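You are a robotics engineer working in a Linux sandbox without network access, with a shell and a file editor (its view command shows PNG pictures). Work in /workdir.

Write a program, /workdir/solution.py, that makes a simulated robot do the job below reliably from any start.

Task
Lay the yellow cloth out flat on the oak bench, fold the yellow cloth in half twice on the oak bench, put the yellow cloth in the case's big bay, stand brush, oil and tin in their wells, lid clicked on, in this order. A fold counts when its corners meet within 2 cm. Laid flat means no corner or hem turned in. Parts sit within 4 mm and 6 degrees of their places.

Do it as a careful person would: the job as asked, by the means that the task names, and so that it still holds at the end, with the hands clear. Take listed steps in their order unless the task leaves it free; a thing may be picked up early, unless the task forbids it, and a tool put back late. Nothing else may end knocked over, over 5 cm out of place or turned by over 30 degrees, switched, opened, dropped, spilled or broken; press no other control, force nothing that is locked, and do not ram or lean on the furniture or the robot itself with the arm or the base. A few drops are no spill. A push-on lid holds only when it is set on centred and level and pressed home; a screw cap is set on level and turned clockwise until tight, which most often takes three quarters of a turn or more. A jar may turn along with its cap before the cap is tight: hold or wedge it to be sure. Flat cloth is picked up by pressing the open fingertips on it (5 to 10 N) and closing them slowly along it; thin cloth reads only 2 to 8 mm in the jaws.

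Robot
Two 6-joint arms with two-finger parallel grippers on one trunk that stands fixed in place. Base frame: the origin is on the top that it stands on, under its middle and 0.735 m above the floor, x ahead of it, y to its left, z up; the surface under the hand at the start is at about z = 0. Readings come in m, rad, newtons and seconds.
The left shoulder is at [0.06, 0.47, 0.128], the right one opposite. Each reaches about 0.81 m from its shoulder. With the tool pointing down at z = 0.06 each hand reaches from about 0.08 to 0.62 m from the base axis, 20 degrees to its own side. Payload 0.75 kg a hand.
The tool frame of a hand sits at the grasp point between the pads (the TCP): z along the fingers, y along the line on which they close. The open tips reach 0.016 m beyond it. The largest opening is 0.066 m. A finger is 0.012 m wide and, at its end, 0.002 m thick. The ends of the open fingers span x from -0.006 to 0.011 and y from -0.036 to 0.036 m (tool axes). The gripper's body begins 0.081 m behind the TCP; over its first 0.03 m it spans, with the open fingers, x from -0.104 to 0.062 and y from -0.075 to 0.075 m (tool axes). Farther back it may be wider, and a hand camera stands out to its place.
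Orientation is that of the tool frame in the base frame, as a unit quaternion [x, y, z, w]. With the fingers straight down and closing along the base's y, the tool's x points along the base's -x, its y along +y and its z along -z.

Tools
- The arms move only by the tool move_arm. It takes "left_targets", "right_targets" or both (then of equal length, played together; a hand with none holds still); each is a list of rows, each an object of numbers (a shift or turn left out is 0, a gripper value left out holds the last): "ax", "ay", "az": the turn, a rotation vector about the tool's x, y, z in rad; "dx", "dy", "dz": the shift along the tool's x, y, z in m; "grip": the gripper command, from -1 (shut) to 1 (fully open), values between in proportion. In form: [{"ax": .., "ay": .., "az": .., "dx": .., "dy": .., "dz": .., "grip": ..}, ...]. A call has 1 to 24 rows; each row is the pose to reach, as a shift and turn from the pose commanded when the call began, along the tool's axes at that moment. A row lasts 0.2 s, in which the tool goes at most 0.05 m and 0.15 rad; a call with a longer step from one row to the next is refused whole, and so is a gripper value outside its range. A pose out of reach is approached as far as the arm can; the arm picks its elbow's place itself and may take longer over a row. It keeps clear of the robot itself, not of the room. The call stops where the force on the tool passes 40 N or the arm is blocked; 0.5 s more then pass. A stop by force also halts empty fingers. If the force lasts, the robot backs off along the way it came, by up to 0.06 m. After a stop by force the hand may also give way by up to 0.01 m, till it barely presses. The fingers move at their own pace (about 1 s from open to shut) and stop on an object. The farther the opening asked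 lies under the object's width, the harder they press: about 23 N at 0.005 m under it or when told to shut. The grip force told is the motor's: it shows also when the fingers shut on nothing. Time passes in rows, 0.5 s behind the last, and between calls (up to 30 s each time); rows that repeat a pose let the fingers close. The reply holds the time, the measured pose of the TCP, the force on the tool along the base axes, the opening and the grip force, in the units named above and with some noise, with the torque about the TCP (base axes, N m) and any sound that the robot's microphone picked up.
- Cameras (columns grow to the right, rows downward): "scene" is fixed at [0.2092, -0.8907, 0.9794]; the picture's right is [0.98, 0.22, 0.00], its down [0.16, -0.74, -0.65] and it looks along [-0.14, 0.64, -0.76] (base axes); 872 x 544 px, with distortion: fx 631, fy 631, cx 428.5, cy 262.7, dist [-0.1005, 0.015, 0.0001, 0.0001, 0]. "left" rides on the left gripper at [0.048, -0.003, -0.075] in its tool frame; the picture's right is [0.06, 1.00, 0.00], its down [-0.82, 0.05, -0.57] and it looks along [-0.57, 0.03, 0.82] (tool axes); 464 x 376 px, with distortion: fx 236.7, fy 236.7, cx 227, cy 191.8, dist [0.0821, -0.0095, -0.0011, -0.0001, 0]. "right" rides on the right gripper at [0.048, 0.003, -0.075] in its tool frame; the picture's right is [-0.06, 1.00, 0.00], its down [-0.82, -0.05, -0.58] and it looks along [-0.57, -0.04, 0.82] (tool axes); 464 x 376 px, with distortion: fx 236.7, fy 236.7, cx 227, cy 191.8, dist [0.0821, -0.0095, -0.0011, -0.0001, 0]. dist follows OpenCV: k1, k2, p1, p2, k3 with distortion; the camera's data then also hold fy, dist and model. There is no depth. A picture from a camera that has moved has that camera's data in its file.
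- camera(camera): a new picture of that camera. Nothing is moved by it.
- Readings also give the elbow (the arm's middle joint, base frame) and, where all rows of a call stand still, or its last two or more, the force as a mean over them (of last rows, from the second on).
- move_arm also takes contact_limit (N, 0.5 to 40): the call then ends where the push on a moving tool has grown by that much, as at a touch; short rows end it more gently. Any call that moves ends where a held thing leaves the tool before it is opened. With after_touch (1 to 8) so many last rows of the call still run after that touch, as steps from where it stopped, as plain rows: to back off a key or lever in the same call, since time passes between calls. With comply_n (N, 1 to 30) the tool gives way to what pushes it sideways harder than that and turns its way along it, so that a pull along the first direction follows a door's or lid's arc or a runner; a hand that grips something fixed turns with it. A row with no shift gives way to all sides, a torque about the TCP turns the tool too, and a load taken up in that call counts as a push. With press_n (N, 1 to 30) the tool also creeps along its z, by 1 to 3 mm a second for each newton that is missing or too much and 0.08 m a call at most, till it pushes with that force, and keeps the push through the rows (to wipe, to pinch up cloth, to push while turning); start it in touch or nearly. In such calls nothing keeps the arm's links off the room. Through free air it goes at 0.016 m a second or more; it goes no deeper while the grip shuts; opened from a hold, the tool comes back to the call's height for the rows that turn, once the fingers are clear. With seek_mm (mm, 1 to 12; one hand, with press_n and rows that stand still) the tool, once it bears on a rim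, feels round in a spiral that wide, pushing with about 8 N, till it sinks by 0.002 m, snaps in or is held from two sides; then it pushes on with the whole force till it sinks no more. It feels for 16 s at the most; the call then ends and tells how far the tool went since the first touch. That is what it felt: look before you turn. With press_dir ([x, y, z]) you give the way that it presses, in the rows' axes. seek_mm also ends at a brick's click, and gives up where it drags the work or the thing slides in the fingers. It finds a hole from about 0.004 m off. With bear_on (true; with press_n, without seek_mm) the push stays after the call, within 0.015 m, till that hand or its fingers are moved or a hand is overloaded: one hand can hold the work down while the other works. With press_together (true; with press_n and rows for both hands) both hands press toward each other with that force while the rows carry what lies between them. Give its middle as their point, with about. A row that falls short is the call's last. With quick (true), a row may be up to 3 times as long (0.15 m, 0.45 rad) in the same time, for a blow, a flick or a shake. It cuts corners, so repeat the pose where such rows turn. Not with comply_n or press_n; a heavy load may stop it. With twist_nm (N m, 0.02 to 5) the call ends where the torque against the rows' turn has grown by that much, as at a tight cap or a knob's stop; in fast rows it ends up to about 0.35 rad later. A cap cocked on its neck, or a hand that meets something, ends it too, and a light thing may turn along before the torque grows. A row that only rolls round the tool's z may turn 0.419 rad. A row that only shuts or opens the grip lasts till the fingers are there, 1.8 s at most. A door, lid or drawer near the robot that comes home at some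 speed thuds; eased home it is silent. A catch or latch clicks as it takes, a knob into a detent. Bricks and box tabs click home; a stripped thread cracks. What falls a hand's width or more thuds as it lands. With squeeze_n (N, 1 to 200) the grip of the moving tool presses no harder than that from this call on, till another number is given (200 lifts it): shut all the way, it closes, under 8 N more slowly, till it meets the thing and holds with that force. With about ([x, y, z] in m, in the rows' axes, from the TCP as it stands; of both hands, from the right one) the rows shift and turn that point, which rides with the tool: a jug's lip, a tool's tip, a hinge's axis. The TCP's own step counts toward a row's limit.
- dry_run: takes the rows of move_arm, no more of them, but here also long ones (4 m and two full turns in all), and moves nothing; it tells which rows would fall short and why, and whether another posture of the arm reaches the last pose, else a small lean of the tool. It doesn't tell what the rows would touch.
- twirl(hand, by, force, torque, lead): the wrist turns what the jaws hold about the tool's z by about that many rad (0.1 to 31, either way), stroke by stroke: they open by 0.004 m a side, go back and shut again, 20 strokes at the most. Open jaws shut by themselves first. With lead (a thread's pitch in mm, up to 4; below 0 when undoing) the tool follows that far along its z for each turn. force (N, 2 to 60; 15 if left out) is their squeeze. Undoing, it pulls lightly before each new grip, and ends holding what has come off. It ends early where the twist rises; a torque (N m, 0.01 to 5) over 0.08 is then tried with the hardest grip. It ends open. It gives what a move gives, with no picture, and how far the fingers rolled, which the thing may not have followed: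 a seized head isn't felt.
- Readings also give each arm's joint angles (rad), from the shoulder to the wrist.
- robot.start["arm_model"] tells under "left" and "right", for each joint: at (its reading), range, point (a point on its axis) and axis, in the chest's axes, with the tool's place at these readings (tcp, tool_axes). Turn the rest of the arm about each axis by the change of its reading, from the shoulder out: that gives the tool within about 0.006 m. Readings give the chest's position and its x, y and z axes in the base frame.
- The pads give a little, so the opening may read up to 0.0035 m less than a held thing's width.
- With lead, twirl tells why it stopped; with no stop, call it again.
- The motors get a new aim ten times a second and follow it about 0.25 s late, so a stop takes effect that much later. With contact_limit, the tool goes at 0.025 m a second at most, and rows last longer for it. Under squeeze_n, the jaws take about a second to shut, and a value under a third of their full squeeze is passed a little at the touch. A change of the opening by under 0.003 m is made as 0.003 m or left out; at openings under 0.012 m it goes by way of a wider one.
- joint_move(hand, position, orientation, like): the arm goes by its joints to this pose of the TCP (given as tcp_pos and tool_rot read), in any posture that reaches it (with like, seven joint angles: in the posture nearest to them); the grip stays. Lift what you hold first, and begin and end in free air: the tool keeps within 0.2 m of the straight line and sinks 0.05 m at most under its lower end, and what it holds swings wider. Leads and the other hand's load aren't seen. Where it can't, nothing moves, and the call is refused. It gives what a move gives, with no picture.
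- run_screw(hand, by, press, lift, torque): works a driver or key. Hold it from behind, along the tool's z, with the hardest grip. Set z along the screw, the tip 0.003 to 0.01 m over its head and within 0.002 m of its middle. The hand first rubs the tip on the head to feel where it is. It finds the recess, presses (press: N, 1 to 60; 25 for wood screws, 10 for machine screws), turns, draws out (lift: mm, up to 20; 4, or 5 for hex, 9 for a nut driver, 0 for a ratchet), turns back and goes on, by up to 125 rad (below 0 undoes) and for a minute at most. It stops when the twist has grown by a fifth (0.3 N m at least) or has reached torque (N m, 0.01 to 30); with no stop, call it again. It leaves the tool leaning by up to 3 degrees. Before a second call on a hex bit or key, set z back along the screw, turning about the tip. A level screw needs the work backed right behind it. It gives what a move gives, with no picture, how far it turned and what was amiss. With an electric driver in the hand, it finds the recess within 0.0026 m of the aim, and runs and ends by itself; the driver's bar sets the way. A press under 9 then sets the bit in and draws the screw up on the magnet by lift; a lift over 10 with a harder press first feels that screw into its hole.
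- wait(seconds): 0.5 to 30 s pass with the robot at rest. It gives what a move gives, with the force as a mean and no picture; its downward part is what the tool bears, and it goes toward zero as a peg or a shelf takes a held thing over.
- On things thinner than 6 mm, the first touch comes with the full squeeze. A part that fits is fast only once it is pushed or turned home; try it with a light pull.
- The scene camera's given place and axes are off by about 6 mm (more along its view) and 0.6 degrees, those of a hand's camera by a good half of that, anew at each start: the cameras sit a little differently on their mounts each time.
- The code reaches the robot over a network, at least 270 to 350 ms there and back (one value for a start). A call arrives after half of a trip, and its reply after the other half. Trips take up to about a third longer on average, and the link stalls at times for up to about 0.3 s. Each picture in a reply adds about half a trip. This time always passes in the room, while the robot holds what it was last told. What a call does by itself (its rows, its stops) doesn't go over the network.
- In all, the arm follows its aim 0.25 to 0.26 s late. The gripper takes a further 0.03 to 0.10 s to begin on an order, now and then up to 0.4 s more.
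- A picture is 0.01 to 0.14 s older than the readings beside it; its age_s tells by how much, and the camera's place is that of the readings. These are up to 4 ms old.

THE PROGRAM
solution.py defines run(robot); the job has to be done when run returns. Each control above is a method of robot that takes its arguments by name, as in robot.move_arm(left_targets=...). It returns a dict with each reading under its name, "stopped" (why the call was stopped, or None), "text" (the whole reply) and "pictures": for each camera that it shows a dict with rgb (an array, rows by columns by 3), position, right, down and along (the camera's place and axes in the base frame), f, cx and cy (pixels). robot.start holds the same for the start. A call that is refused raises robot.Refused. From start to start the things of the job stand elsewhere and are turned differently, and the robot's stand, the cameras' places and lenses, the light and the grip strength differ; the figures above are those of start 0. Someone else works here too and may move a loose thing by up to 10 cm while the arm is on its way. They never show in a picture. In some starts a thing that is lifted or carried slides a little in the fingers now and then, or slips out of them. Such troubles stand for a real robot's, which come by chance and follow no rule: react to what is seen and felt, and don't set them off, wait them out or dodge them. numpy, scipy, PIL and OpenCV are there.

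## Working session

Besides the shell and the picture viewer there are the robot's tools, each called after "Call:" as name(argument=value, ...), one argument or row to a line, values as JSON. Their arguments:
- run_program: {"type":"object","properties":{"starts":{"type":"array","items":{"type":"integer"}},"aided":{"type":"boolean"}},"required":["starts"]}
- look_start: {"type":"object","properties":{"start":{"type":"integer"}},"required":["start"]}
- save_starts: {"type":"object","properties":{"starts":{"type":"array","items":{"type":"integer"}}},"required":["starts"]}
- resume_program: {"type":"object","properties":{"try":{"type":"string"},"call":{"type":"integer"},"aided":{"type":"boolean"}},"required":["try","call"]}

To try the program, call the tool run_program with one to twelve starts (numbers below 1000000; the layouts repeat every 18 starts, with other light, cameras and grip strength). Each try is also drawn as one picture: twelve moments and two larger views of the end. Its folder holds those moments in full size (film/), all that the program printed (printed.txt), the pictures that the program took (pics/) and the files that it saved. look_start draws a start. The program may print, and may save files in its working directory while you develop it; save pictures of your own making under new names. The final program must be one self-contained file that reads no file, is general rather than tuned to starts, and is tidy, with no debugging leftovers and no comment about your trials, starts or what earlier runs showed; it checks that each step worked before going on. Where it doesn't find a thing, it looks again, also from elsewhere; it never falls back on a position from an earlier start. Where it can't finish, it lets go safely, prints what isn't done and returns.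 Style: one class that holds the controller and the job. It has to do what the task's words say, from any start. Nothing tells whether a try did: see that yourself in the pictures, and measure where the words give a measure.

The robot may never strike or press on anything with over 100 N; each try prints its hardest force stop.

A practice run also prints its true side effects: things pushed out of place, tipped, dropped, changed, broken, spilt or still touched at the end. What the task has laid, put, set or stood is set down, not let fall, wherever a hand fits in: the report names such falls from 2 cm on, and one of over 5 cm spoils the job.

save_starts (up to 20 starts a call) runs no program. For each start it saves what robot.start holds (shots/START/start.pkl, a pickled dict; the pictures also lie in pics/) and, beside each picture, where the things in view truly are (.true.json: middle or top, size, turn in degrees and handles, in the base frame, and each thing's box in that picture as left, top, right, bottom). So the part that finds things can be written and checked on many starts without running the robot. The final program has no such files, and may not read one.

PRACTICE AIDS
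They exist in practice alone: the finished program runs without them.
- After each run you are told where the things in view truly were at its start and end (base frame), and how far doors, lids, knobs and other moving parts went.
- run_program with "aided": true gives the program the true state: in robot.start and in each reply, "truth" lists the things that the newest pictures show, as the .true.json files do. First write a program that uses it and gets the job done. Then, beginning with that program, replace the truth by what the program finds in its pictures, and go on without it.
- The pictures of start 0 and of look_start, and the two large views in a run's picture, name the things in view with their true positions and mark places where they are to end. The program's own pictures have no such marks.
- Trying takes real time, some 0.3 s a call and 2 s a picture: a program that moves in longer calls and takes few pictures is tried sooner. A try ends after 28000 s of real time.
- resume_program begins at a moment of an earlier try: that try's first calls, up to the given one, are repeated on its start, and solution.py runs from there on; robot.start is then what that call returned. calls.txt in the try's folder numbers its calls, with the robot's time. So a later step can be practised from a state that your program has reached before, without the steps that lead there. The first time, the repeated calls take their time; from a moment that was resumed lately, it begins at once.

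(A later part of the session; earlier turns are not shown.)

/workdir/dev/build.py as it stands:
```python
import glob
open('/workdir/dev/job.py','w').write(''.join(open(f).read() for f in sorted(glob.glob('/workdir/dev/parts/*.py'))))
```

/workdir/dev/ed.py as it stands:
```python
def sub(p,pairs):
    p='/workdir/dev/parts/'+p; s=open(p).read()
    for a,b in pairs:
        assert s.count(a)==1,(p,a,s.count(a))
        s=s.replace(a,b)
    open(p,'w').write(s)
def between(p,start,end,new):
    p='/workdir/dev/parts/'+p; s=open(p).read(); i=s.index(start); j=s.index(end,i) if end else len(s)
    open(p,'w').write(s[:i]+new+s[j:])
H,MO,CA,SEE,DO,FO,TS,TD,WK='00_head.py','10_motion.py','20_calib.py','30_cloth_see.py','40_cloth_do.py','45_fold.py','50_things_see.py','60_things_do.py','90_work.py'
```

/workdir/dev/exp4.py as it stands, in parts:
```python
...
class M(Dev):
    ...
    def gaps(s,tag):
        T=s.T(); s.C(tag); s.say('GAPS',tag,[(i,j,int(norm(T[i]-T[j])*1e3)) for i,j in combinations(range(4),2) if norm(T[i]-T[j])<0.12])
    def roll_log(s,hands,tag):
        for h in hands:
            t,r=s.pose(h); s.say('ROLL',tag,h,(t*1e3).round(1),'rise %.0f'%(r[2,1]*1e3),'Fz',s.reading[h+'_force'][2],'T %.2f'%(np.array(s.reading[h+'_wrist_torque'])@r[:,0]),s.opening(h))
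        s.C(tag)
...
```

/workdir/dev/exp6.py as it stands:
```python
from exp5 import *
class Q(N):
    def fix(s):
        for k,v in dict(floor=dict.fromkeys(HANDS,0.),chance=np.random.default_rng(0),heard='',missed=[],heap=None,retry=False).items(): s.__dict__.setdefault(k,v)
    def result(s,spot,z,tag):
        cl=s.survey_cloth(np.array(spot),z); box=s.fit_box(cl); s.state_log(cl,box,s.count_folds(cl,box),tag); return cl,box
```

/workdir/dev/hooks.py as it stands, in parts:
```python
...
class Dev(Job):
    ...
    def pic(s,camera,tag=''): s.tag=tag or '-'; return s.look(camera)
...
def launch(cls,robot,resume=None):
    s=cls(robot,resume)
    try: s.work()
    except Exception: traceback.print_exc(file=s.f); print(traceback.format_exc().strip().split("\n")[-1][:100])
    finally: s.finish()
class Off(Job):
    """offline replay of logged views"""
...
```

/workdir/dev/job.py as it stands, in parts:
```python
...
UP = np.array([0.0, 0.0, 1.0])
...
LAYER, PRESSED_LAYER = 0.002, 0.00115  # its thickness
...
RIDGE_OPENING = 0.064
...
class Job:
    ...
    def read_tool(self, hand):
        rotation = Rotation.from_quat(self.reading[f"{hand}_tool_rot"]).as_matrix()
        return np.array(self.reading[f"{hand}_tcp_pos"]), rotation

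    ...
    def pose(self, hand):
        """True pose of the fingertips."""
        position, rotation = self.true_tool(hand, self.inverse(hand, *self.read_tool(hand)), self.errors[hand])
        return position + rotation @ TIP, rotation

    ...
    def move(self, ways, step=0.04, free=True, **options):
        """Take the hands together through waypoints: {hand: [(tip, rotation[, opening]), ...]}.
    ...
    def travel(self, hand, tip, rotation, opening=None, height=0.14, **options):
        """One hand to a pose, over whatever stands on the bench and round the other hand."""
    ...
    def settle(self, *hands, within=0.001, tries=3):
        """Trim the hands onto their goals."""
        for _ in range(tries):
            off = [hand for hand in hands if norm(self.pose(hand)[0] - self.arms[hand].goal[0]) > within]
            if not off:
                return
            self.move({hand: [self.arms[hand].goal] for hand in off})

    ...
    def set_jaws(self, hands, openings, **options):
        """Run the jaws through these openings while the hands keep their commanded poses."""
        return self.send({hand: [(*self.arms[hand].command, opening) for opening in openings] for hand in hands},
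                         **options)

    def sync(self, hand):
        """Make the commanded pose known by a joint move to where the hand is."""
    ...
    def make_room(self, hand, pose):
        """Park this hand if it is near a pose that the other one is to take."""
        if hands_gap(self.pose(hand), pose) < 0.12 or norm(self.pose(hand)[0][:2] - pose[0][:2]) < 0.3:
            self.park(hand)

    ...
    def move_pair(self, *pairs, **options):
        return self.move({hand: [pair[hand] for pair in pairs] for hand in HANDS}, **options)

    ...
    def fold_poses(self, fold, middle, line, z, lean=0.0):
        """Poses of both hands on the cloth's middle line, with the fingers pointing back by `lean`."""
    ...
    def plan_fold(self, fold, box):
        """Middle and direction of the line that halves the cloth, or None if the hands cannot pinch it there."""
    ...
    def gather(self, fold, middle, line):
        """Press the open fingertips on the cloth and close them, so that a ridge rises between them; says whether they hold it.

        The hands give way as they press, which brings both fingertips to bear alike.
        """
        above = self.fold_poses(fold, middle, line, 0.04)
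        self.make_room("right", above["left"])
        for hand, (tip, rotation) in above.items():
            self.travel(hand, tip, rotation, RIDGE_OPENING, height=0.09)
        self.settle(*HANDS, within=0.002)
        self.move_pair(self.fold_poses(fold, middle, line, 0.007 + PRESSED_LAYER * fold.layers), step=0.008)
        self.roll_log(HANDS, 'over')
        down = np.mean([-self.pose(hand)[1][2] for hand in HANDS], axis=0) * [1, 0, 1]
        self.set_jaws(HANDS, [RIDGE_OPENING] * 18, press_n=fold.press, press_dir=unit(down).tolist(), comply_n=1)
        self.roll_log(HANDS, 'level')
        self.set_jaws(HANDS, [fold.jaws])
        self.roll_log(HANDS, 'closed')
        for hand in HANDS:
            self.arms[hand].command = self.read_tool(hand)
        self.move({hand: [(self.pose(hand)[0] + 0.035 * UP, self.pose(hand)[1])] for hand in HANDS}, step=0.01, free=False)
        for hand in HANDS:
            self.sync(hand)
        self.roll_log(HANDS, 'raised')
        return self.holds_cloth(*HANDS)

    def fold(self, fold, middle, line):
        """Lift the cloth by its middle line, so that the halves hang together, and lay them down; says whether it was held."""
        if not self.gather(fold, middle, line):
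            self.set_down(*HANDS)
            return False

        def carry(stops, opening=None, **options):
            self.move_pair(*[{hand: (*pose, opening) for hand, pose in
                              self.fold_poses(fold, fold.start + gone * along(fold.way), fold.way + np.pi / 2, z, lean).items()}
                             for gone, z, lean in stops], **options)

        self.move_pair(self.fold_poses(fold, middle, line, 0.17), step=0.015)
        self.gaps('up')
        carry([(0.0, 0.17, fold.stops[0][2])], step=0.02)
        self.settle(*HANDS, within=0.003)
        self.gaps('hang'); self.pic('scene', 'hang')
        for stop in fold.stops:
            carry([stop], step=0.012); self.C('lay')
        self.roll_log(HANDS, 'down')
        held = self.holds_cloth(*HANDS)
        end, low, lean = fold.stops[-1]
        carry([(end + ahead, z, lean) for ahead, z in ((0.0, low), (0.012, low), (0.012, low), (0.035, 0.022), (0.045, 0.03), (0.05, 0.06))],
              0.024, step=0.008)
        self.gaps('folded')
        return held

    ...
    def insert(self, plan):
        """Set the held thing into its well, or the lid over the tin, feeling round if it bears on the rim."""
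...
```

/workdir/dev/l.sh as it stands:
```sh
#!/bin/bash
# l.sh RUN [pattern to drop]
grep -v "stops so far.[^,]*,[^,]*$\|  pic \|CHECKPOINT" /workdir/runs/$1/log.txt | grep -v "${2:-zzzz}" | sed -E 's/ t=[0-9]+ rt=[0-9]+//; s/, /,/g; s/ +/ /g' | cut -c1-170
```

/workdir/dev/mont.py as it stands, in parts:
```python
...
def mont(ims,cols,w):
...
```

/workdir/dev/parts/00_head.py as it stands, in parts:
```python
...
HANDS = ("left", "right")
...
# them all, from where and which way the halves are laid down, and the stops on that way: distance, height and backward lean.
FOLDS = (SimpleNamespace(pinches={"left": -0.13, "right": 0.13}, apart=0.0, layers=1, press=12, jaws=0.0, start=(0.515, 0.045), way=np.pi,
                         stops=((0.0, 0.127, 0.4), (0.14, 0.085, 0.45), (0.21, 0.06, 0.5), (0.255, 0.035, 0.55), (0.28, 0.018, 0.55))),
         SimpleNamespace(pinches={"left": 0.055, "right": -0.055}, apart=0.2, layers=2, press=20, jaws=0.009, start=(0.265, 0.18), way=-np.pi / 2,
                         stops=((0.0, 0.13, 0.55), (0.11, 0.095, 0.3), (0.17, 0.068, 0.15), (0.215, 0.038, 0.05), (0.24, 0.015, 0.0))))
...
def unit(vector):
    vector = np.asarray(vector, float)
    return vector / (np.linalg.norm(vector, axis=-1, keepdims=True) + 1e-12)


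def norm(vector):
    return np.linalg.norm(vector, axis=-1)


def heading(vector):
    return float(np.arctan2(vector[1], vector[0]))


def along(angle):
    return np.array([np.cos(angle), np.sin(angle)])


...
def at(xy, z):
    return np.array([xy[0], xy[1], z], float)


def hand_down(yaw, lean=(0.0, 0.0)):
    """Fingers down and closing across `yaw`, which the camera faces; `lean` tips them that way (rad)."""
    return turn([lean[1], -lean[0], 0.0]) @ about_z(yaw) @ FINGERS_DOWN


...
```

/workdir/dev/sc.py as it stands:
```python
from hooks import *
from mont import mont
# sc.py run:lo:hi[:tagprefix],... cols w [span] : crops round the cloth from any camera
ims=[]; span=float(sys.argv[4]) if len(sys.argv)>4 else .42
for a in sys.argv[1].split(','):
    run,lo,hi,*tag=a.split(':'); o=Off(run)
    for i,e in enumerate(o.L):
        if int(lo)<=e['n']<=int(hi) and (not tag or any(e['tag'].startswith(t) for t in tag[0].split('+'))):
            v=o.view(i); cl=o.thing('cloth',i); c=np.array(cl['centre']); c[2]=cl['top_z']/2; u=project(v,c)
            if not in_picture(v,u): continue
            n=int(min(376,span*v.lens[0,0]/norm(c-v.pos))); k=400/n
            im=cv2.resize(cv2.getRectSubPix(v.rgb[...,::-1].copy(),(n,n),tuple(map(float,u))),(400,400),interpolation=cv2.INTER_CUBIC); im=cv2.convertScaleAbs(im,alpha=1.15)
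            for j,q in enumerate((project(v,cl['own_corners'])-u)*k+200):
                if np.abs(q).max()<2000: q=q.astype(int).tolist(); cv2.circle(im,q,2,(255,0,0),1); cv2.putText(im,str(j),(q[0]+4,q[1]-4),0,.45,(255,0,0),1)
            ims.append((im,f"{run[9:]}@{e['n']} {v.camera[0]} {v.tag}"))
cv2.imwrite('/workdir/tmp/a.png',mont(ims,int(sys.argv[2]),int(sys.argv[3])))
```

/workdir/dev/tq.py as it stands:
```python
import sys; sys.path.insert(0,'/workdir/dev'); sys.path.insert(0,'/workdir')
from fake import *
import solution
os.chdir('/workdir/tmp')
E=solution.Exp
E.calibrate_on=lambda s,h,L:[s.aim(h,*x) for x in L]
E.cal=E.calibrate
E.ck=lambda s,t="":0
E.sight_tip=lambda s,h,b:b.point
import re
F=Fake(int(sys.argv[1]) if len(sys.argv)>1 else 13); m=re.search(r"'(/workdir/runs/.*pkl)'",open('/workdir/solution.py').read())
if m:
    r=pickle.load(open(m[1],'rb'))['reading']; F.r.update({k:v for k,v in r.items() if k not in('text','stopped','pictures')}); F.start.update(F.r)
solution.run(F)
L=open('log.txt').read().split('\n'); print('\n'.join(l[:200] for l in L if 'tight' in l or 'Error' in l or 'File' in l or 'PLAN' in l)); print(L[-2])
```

View /workdir/tmp/a.png

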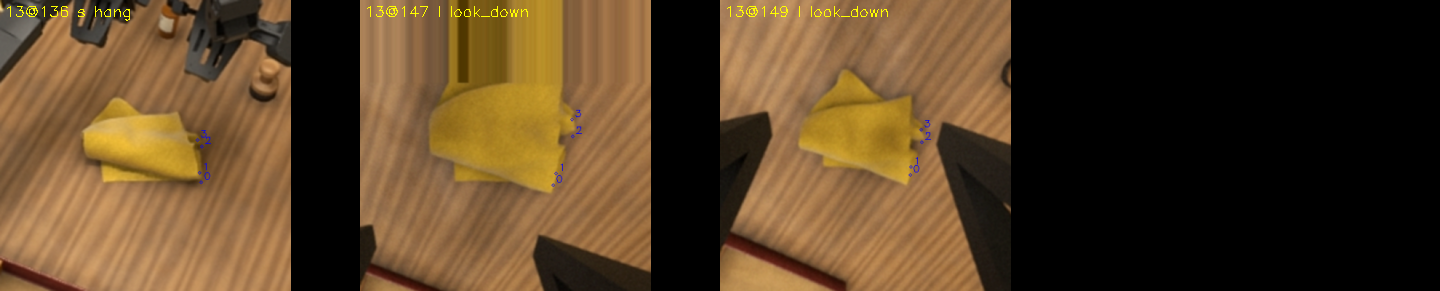

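```bash
cd /workdir/dev; cat > /tmp/e1.py <<'EOF'
import sys; sys.path.insert(0,'/workdir/dev')
from ed import *
sub(FO,[("""        self.set_jaws(HANDS, [fold.jaws])
        self.roll_log(HANDS, 'closed')
""","""        if self.set_jaws(HANDS, [0.0]):
            self.set_jaws(HANDS, [0.0])
        self.roll_log(HANDS, 'closed')
"""),("step=0.01, free=False)\n        for hand in HANDS:\n            self.sync","step=0.01, free=False, squeeze_n=fold.squeeze)\n        for hand in HANDS:\n            self.sync"),
("0.024, step=0.008)","0.024, step=0.008, squeeze_n=200)")])
sub(H,[("jaws=0.0,","squeeze=200,"),("jaws=0.009,","squeeze=5,")])
EOF
python3 /tmp/e1.py; python3 build.py; cat > exp7.py <<'EOF'
from exp6 import *
class R7(Q):
    def reseat(s,box,push):
        rear,front,inner=(box.corners[np.argmax(box.corners@w)] for w in ([1,1],[1,-1],[-1,-1]))
        fw=unit(front-rear); ins=unit(inner-front); yaw=heading(-ins)
        s.say('reseat',mm(rear),mm(front),mm(norm(front-rear)))
        def P(zl,zr,d):
            return {'left':(at(rear+.018*ins+(.005+d)*fw,zl),hand_down(yaw,.2*fw),0.),'right':(at(front+.025*ins+.004*fw,zr),hand_down(yaw,-.2*fw),0.)}
        A=P(.04,.04,0)
        for h in HANDS: s.travel(h,*A[h][:2],0.,height=.08)
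        s.settle(*HANDS)
        s.move_pair(P(.012,.012,0),P(.000,-.001,0),P(.000,-.001,0),step=.006,free=False); s.roll_log(HANDS,'pressed')
        for d in push:
            s.move_pair(P(.000,-.001,d),step=.003,free=False); s.roll_log(HANDS,'pushed')
        s.move_pair(P(.02,.02,d),P(.07,.07,d),step=.01); s.gaps('reseated')
EOF
cat > ../solution.py <<'EOF'
import sys; sys.path.insert(0,'/workdir/dev')
from exp7 import *
class Exp(R7):
    def work(s):
        s.fix(); s.made=1; cl,box=s.old('040_start13',120); s.C('start'); f=FOLDS[1]
        if not s.fold(f,*s.plan_fold(f,box)): return
        cl,box=s.result(f.start+(f.stops[-1][0]-.05)*along(f.way),.006,2)
        s.reseat(box,(.01,.02,.028))
        cl,box=s.result(cl.middle,.006,2)
def run(robot): launch(Exp,robot,'/workdir/runs/040_start13/ck_120.pkl')
EOF
python3 tq.py 13
```

```text
[120 t=258 rt=1] PLAN [0.2653 0.0937] 0.12268786439548784 True 0.020812930518755244 [np.float64(1.0101170570817878e-18), np.float64(-6.760868398630264e-17)]
[159 t=321 rt=6] tight way right -0.304 [ 0.4034 -0.5811  0.2114] [0.3565 0.079  0.04  ] [-0.0822 -0.0228  0.0674 -0.3139] [-0.288   0.2126  1.3677 -0.0815  1.5583  0.067 ] [ 1.0964  1.3881 -0.0139 -0
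[183 t=360 rt=10] END
```

Call:
resume_program(
  try="040_start13",
  call=120,
  aided=true,
)

```text
start 13: the program ran to its end; ended at 356 s after 41 calls; force stops 0; side effects: none; picture: runs/065_start13/film.png
truly, at the start (base frame, m): yellow cloth middle [0.238, 0.033, 0.016], its own corners [[0.206, 0.069, 0.001], [0.161, -0.026, 0.001], [0.299, -0.038, 0.001], [0.265, 0.174, 0.002]], 30% lying open; oak bench top [0.225, 0.035, 0.0], turned -90.0 degrees; small wax tin middle [-0.005, 0.255, 0.013], turned 74.0 degrees; small oil bottle middle [0.24, 0.317, 0.04], turned -78.0 degrees; round polish brush middle [0.412, 0.261, 0.032], turned -137.0 degrees; small wax tin lid middle [0.277, 0.457, 0.006], turned 69.0 degrees; small carton of corners middle [0.59, -0.481, 0.025], turned -86.0 degrees; small carton of zip pulls middle [0.59, -0.403, 0.029], turned -90.0 degrees; small carton of sliders middle [0.59, -0.325, 0.033], turned -93.0 degrees; care case middle [0.24, -0.29, 0.016], turned -90.0 degrees; small carton of toggles middle [0.59, 0.331, 0.025], turned -85.0 degrees; small carton of clasps middle [0.59, 0.409, 0.029], turned -93.0 degrees
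truly, at the end (base frame, m): yellow cloth middle [0.267, -0.016, 0.006], its own corners [[0.341, 0.071, 0.001], [0.341, 0.044, 0.001], [0.346, 0.037, 0.005], [0.315, 0.071, 0.002]], 27% lying open; oak bench top [0.225, 0.035, 0.0], turned -90.0 degrees; case's big bay top [0.287, -0.29, 0.005], turned -90.0 degrees; small wax tin middle [-0.005, 0.255, 0.013], turned 74.0 degrees; small oil bottle middle [0.24, 0.317, 0.04], turned -78.0 degrees; round polish brush middle [0.412, 0.261, 0.032], turned -137.0 degrees; small wax tin lid middle [0.277, 0.457, 0.006], turned 69.0 degrees; small carton of corners middle [0.59, -0.481, 0.025], turned -86.0 degrees; small carton of zip pulls middle [0.59, -0.403, 0.029], turned -90.0 degrees; small carton of sliders middle [0.59, -0.325, 0.033], turned -93.0 degrees; care case middle [0.24, -0.29, 0.016], turned -90.0 degrees
```

```bash
cd /workdir/dev; ./l.sh 065_start13 "CLOTH survey\|CLOTH over\|ROLL over\|GAPS\|CLOTH lay\|PLAN"; rm ../tmp/a.png; python3 sc.py 065_start13:0:999:hang+look 4 400 .3
```

```text
[120] CLOTH start [[350,-64,1],[354,-50,6],[319,250,8],[330,246,1]] 0.5 0.017
[127] ROLL level left [320.9 98.7 4.8] rise 2 Fz 24.8 T 0.21 0.0623
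[127] ROLL level right [215. 92.9 8. ] rise -8 Fz 21.5 T 0.27 0.0638
[127] CLOTH level [[348,-65,1],[353,-51,6],[328,248,3],[337,242,1]] 0.49 0.017
[128] ROLL closed left [320.7 95.1 4.8] rise -2 Fz 20.0 T 0.09 0.0036
[128] ROLL closed right [217.8 93.8 7.9] rise -16 Fz 22.0 T 0.02 0.0041
[128] CLOTH closed [[344,-47,1],[353,-28,4],[344,210,3],[340,218,1]] 0.4 0.025
[131] ROLL raised left [317.5 101.2 20.2] rise 35 Fz 2.7 T -0.05 0.0048
[131] ROLL raised right [217.3 87.1 20.9] rise 28 Fz 3.2 T -0.15 0.0031
[131] CLOTH raised [[355,-39,1],[362,-19,4],[333,213,3],[328,222,1]] 0.41 0.036
[132] CLOTH up [[347,89,22],[346,78,44],[345,116,50],[327,94,21]] 0.08 0.18
[135] CLOTH hang [[345,174,22],[350,162,46],[349,195,59],[322,178,21]] 0.08 0.178
[141] ROLL down left [319.2 -59.2 16.1] rise -132 Fz 0.9 T -0.28 0.0048
[141] ROLL down right [209.5 -58.1 18.3] rise -3 Fz 0.8 T -0.17 0.0031
[141] CLOTH down [[345,74,1],[343,46,1],[348,50,3],[325,78,1]] 0.24 0.031
[142] CLOTH folded [[342,73,1],[341,45,1],[344,40,3],[316,73,2]] 0.27 0.027
[147] STATE seen 2 made 2 area 0.0265 open 0.27 ([165,153,181,160],18,[21,4,9,6],[2.3,2.0,2.3,2.1])
[147] reseat [342,81] [338,-100] 181
[153] ROLL pressed left [324.4 75.8 3.8] rise -205 Fz 7.9 T -0.24 0.0
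[153] ROLL pressed right [ 313.2 -102.5 3.8] rise 201 Fz 9.9 T 0.20 0.0
[153] CLOTH pressed [[343,72,0],[341,45,1],[346,39,4],[316,73,1]] 0.27 0.026
[154] ROLL pushed left [324.7 66.8 4. ] rise -209 Fz 5.0 T 0.17 0.0
[154] ROLL pushed right [ 313.1 -102.6 3.8] rise 201 Fz 9.4 T 0.18 0.0
[154] CLOTH pushed [[343,63,0],[341,45,1],[346,36,10],[318,67,1]] 0.27 0.026
[155] ROLL pushed left [324.2 56.3 3.9] rise -206 Fz 2.6 T 0.16 0.0
[155] ROLL pushed right [ 313.1 -102.6 3.9] rise 203 Fz 7.1 T 0.13 0.0
[155] CLOTH pushed [[343,53,0],[341,39,1],[347,34,16],[319,59,1]] 0.26 0.026
[156] ROLL pushed left [323.7 49.3 3.9] rise -206 Fz 2.9 T 0.18 0.0
[156] ROLL pushed right [ 313.2 -102.6 3.8] rise 204 Fz 8.5 T 0.21 0.0
[156] CLOTH pushed [[342,46,1],[340,32,1],[347,31,21],[318,53,1]] 0.26 0.025
[157] CLOTH reseated [[341,71,1],[341,44,1],[346,37,5],[315,71,2]] 0.27 0.026
[161] STATE seen 2 made 2 area 0.0261 open 0.27 ([154,176,159,166],19,[5,5,7,23],[2.0,2.1,2.0,2.2])
[161] END
```

View /workdir/tmp/a.png

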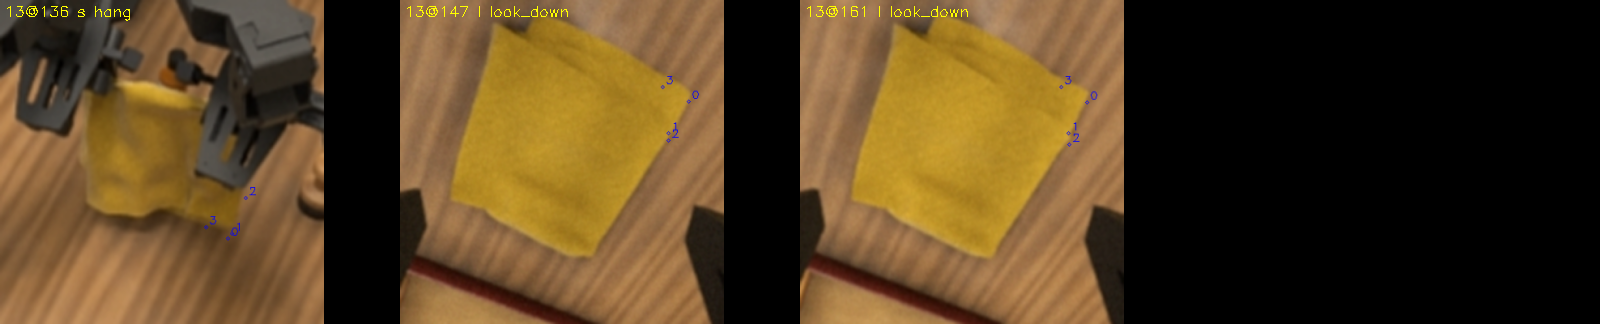

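```bash
cd /workdir/dev; python3 sc.py 057_start13:132:146,056_start13:138:150 6 300 .3
```

```text
(no output)
```

View /workdir/tmp/a.png

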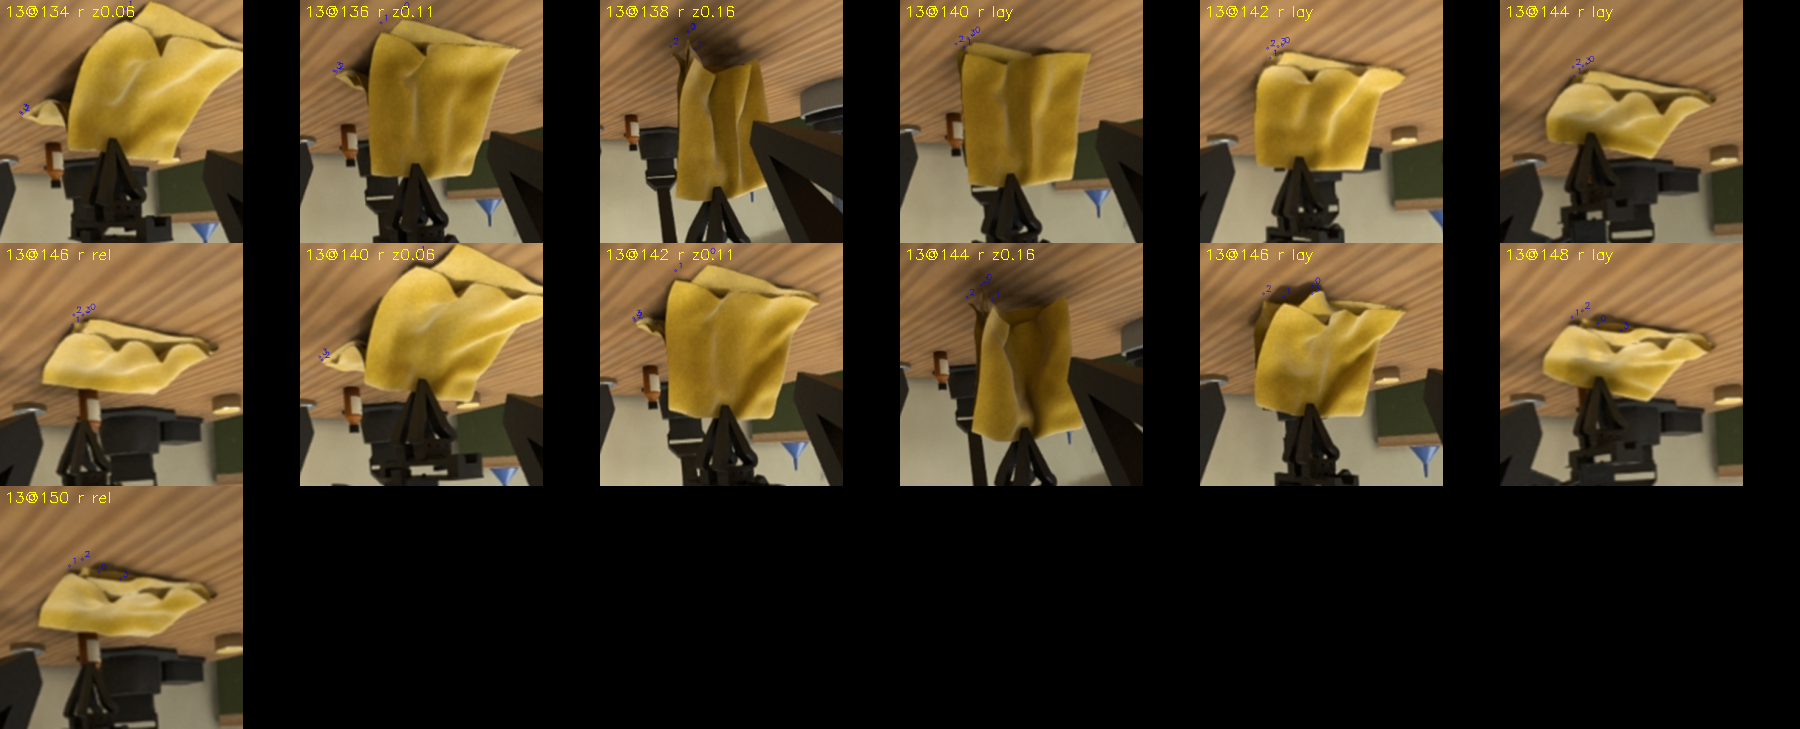

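```bash
cd /workdir/dev; cat >> exp7.py <<'EOF'
    def gather(s, fold, middle, line):
        above = s.fold_poses(fold, middle, line, 0.04)
        s.make_room("right", above["left"])
        for hand, (tip, rotation) in above.items(): s.travel(hand, tip, rotation, RIDGE_OPENING, height=0.09)
        s.settle(*HANDS, within=0.002)
        s.move_pair(s.fold_poses(fold, middle, line, 0.007 + PRESSED_LAYER * fold.layers), step=0.008)
        down = np.mean([-s.pose(hand)[1][2] for hand in HANDS], axis=0) * [1, 0, 1]
        s.set_jaws(HANDS, [RIDGE_OPENING] * 18, press_n=fold.press, press_dir=unit(down).tolist(), comply_n=1)
        s.C('level')
        def shot(tag):
            s.roll_log(HANDS,tag)
            for h in HANDS: s.pic(h,'z'+tag)
        s.set_jaws(HANDS,[0.014]); shot('14')
        for hand in HANDS: s.arms[hand].command = s.read_tool(hand)
        P={h:s.pose(h) for h in HANDS}
        for k in range(3):
            s.move({h:[(P[h][0]+.004*UP,P[h][1])] for h in HANDS},step=.004,free=False)
            for hand in HANDS: s.sync(hand)
            if s.pose('left')[0][2]>P['left'][0][2]+.001: break
        s.roll_log(HANDS,'free')
        s.set_jaws(HANDS,[0.]*2,squeeze_n=fold.squeeze); shot('shut')
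        s.move({h:[(P[h][0]+.04*UP,P[h][1])] for h in HANDS},step=.008); shot('raised')
        return True
EOF
cat > ../solution.py <<'EOF'
import sys; sys.path.insert(0,'/workdir/dev')
from exp7 import *
class Exp(R7):
    def work(s):
        s.fix(); s.made=1; cl,box=s.old('040_start13',120); s.C('start'); f=FOLDS[1]; f.squeeze=4
        if not s.fold(f,*s.plan_fold(f,box)): return
        cl,box=s.result(f.start+(f.stops[-1][0]-.05)*along(f.way),.006,2)
def run(robot): launch(Exp,robot,'/workdir/runs/040_start13/ck_120.pkl')
EOF
python3 tq.py 13; cat > tips.py <<'EOF'
from hooks import *
from mont import mont
# tips.py run tagprefix cols w : crops round the fingertips
o=Off(sys.argv[1]); ims=[]
for i,e in enumerate(o.L):
    if e['tag'].startswith(sys.argv[2]) and e['camera']!='scene':
        im=cv2.imdecode(e['png'],1)[...,::-1]; h,w=im.shape[:2]
        ims.append((cv2.resize(cv2.convertScaleAbs(im[110:310,130:330],alpha=1.3),(400,400),interpolation=cv2.INTER_CUBIC),f"{e['n']} {e['camera'][0]} {e['tag']}"))
cv2.imwrite('/workdir/tmp/a.png',mont(ims,int(sys.argv[3]),int(sys.argv[4])))
EOF
```

```text
[120 t=258 rt=1] PLAN [0.2653 0.0937] 0.12268786439548784 True 0.020812930518755244 [np.float64(1.0101170570817878e-18), np.float64(-6.760868398630264e-17)]
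[166 t=320 rt=6] END
```

Call:
resume_program(
  try="040_start13",
  call=120,
  aided=true,
)

```text
start 13: the program ran to its end; ended at 331 s after 36 calls; force stops 0; side effects: none; picture: runs/066_start13/film.png
truly, at the start (base frame, m): yellow cloth middle [0.238, 0.033, 0.016], its own corners [[0.206, 0.069, 0.001], [0.161, -0.026, 0.001], [0.299, -0.038, 0.001], [0.265, 0.174, 0.002]], 30% lying open; oak bench top [0.225, 0.035, 0.0], turned -90.0 degrees; small wax tin middle [-0.005, 0.255, 0.013], turned 74.0 degrees; small oil bottle middle [0.24, 0.317, 0.04], turned -78.0 degrees; round polish brush middle [0.412, 0.261, 0.032], turned -137.0 degrees; small wax tin lid middle [0.277, 0.457, 0.006], turned 69.0 degrees; small carton of corners middle [0.59, -0.481, 0.025], turned -86.0 degrees; small carton of zip pulls middle [0.59, -0.403, 0.029], turned -90.0 degrees; small carton of sliders middle [0.59, -0.325, 0.033], turned -93.0 degrees; care case middle [0.24, -0.29, 0.016], turned -90.0 degrees; small carton of toggles middle [0.59, 0.331, 0.025], turned -85.0 degrees; small carton of clasps middle [0.59, 0.409, 0.029], turned -93.0 degrees
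truly, at the end (base frame, m): yellow cloth middle [0.268, -0.011, 0.004], its own corners [[0.347, 0.069, 0.001], [0.366, 0.032, 0.001], [0.33, 0.062, 0.004], [0.325, 0.073, 0.001]], 29% lying open; oak bench top [0.225, 0.035, 0.0], turned -90.0 degrees; case's big bay top [0.287, -0.29, 0.005], turned -90.0 degrees; small wax tin middle [-0.005, 0.255, 0.013], turned 74.0 degrees; small oil bottle middle [0.24, 0.317, 0.04], turned -78.0 degrees; round polish brush middle [0.412, 0.261, 0.032], turned -137.0 degrees; small wax tin lid middle [0.277, 0.457, 0.006], turned 69.0 degrees; small carton of corners middle [0.59, -0.481, 0.025], turned -86.0 degrees; small carton of zip pulls middle [0.59, -0.403, 0.029], turned -90.0 degrees; small carton of sliders middle [0.59, -0.325, 0.033], turned -93.0 degrees; care case middle [0.24, -0.29, 0.016], turned -90.0 degrees
```

```bash
cd /workdir/dev; ./l.sh 066_start13 "CLOTH survey\|CLOTH over\|ROLL over\|GAPS\|CLOTH lay\|PLAN"; rm ../tmp/a.png; python3 tips.py 066_start13 z 6 300
```

```text
[120] CLOTH start [[350,-64,1],[354,-50,6],[319,250,8],[330,246,1]] 0.5 0.017
[128] CLOTH level [[349,-65,1],[353,-51,6],[327,248,3],[336,242,1]] 0.49 0.017
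[129] ! ['stopped in row 1 (right hand): the held thing left the tool; the commanded pose is now the measured one']
[129] ROLL 14 left [323.3 95.4 5.2] rise -5 Fz 5.9 T -0.26 0.0134
[129] ROLL 14 right [216.4 94.8 8.1] rise -12 Fz 3.5 T -0.04 0.0143
[129] CLOTH 14 [[344,-50,1],[353,-33,4],[337,222,3],[340,220,1]] 0.42 0.027
[134] ROLL free left [323.3 96.3 8.5] rise -2 Fz 2.5 T -0.11 0.0137
[134] ROLL free right [216.3 93.9 10.7] rise -7 Fz 4.1 T -0.19 0.0143
[134] CLOTH free [[345,-51,1],[353,-34,4],[337,222,3],[340,221,1]] 0.42 0.028
[135] ROLL shut left [322.5 96.3 7.9] rise -1 Fz 1.8 T -0.08 0.0034
[135] ROLL shut right [216.4 92.8 8.3] rise 0 Fz 2.3 T 0.08 0.0028
[135] CLOTH shut [[347,-48,1],[356,-30,4],[338,215,3],[331,225,1]] 0.42 0.025
[138] ROLL raised left [323.9 95.9 41.7] rise 3 Fz -6.6 T 0.26 0.0034
[138] ROLL raised right [217.4 94.2 45.1] rise -9 Fz -1.5 T -0.15 0.0028
[138] CLOTH raised [[352,-35,1],[360,-15,5],[341,203,2],[335,214,1]] 0.39 0.059
[141] CLOTH up [[348,99,25],[341,57,49],[333,119,38],[323,102,20]] 0.08 0.181
[144] CLOTH hang [[344,167,24],[349,156,48],[329,194,36],[319,177,21]] 0.07 0.182
[150] ROLL down left [319.5 -59.4 16.8] rise -130 Fz 0.6 T -0.25 0.0035
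[150] ROLL down right [208.9 -58.3 18. ] rise -5 Fz 0.3 T -0.16 0.0029
[150] CLOTH down [[348,69,1],[366,32,1],[335,63,4],[328,74,1]] 0.25 0.031
[151] CLOTH folded [[347,69,1],[366,32,1],[330,62,4],[325,73,1]] 0.29 0.023
[156] STATE seen None made 2 area 0.0269 open 0.29 ([158,150,172,193],19,[13,5,1,26],[1.9,2.0,2.0,2.1])
[156] END
```

View /workdir/tmp/a.png

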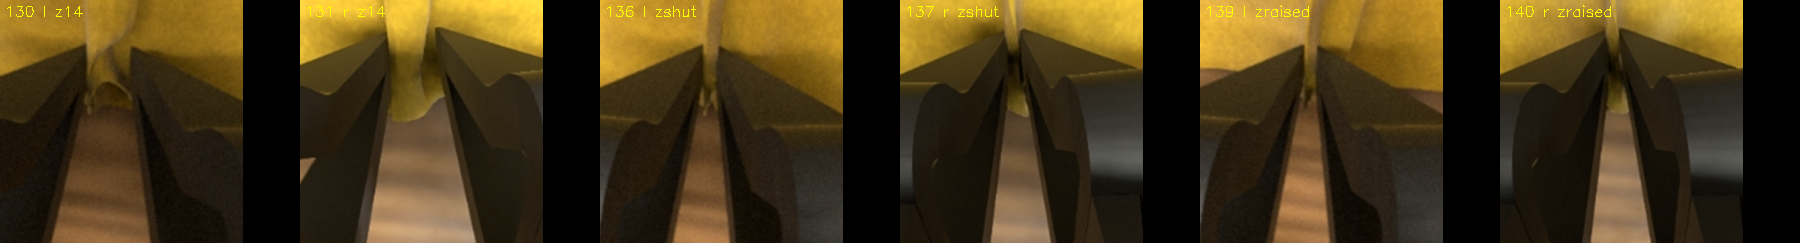

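```bash
cd /workdir/dev; python3 - <<'EOF'
from hooks import *
o=Off('066_start13'); ims=[]
for i in (0,1,4):
    im=cv2.imdecode(o.L[i]['png'],1)[...,::-1]; ims.append(cv2.resize(cv2.convertScaleAbs(im[20:230,150:300],alpha=1.4),(500,700),interpolation=cv2.INTER_CUBIC))
cv2.imwrite('/workdir/tmp/a.png',np.hstack(ims))
EOF
```

```text
(no output)
```

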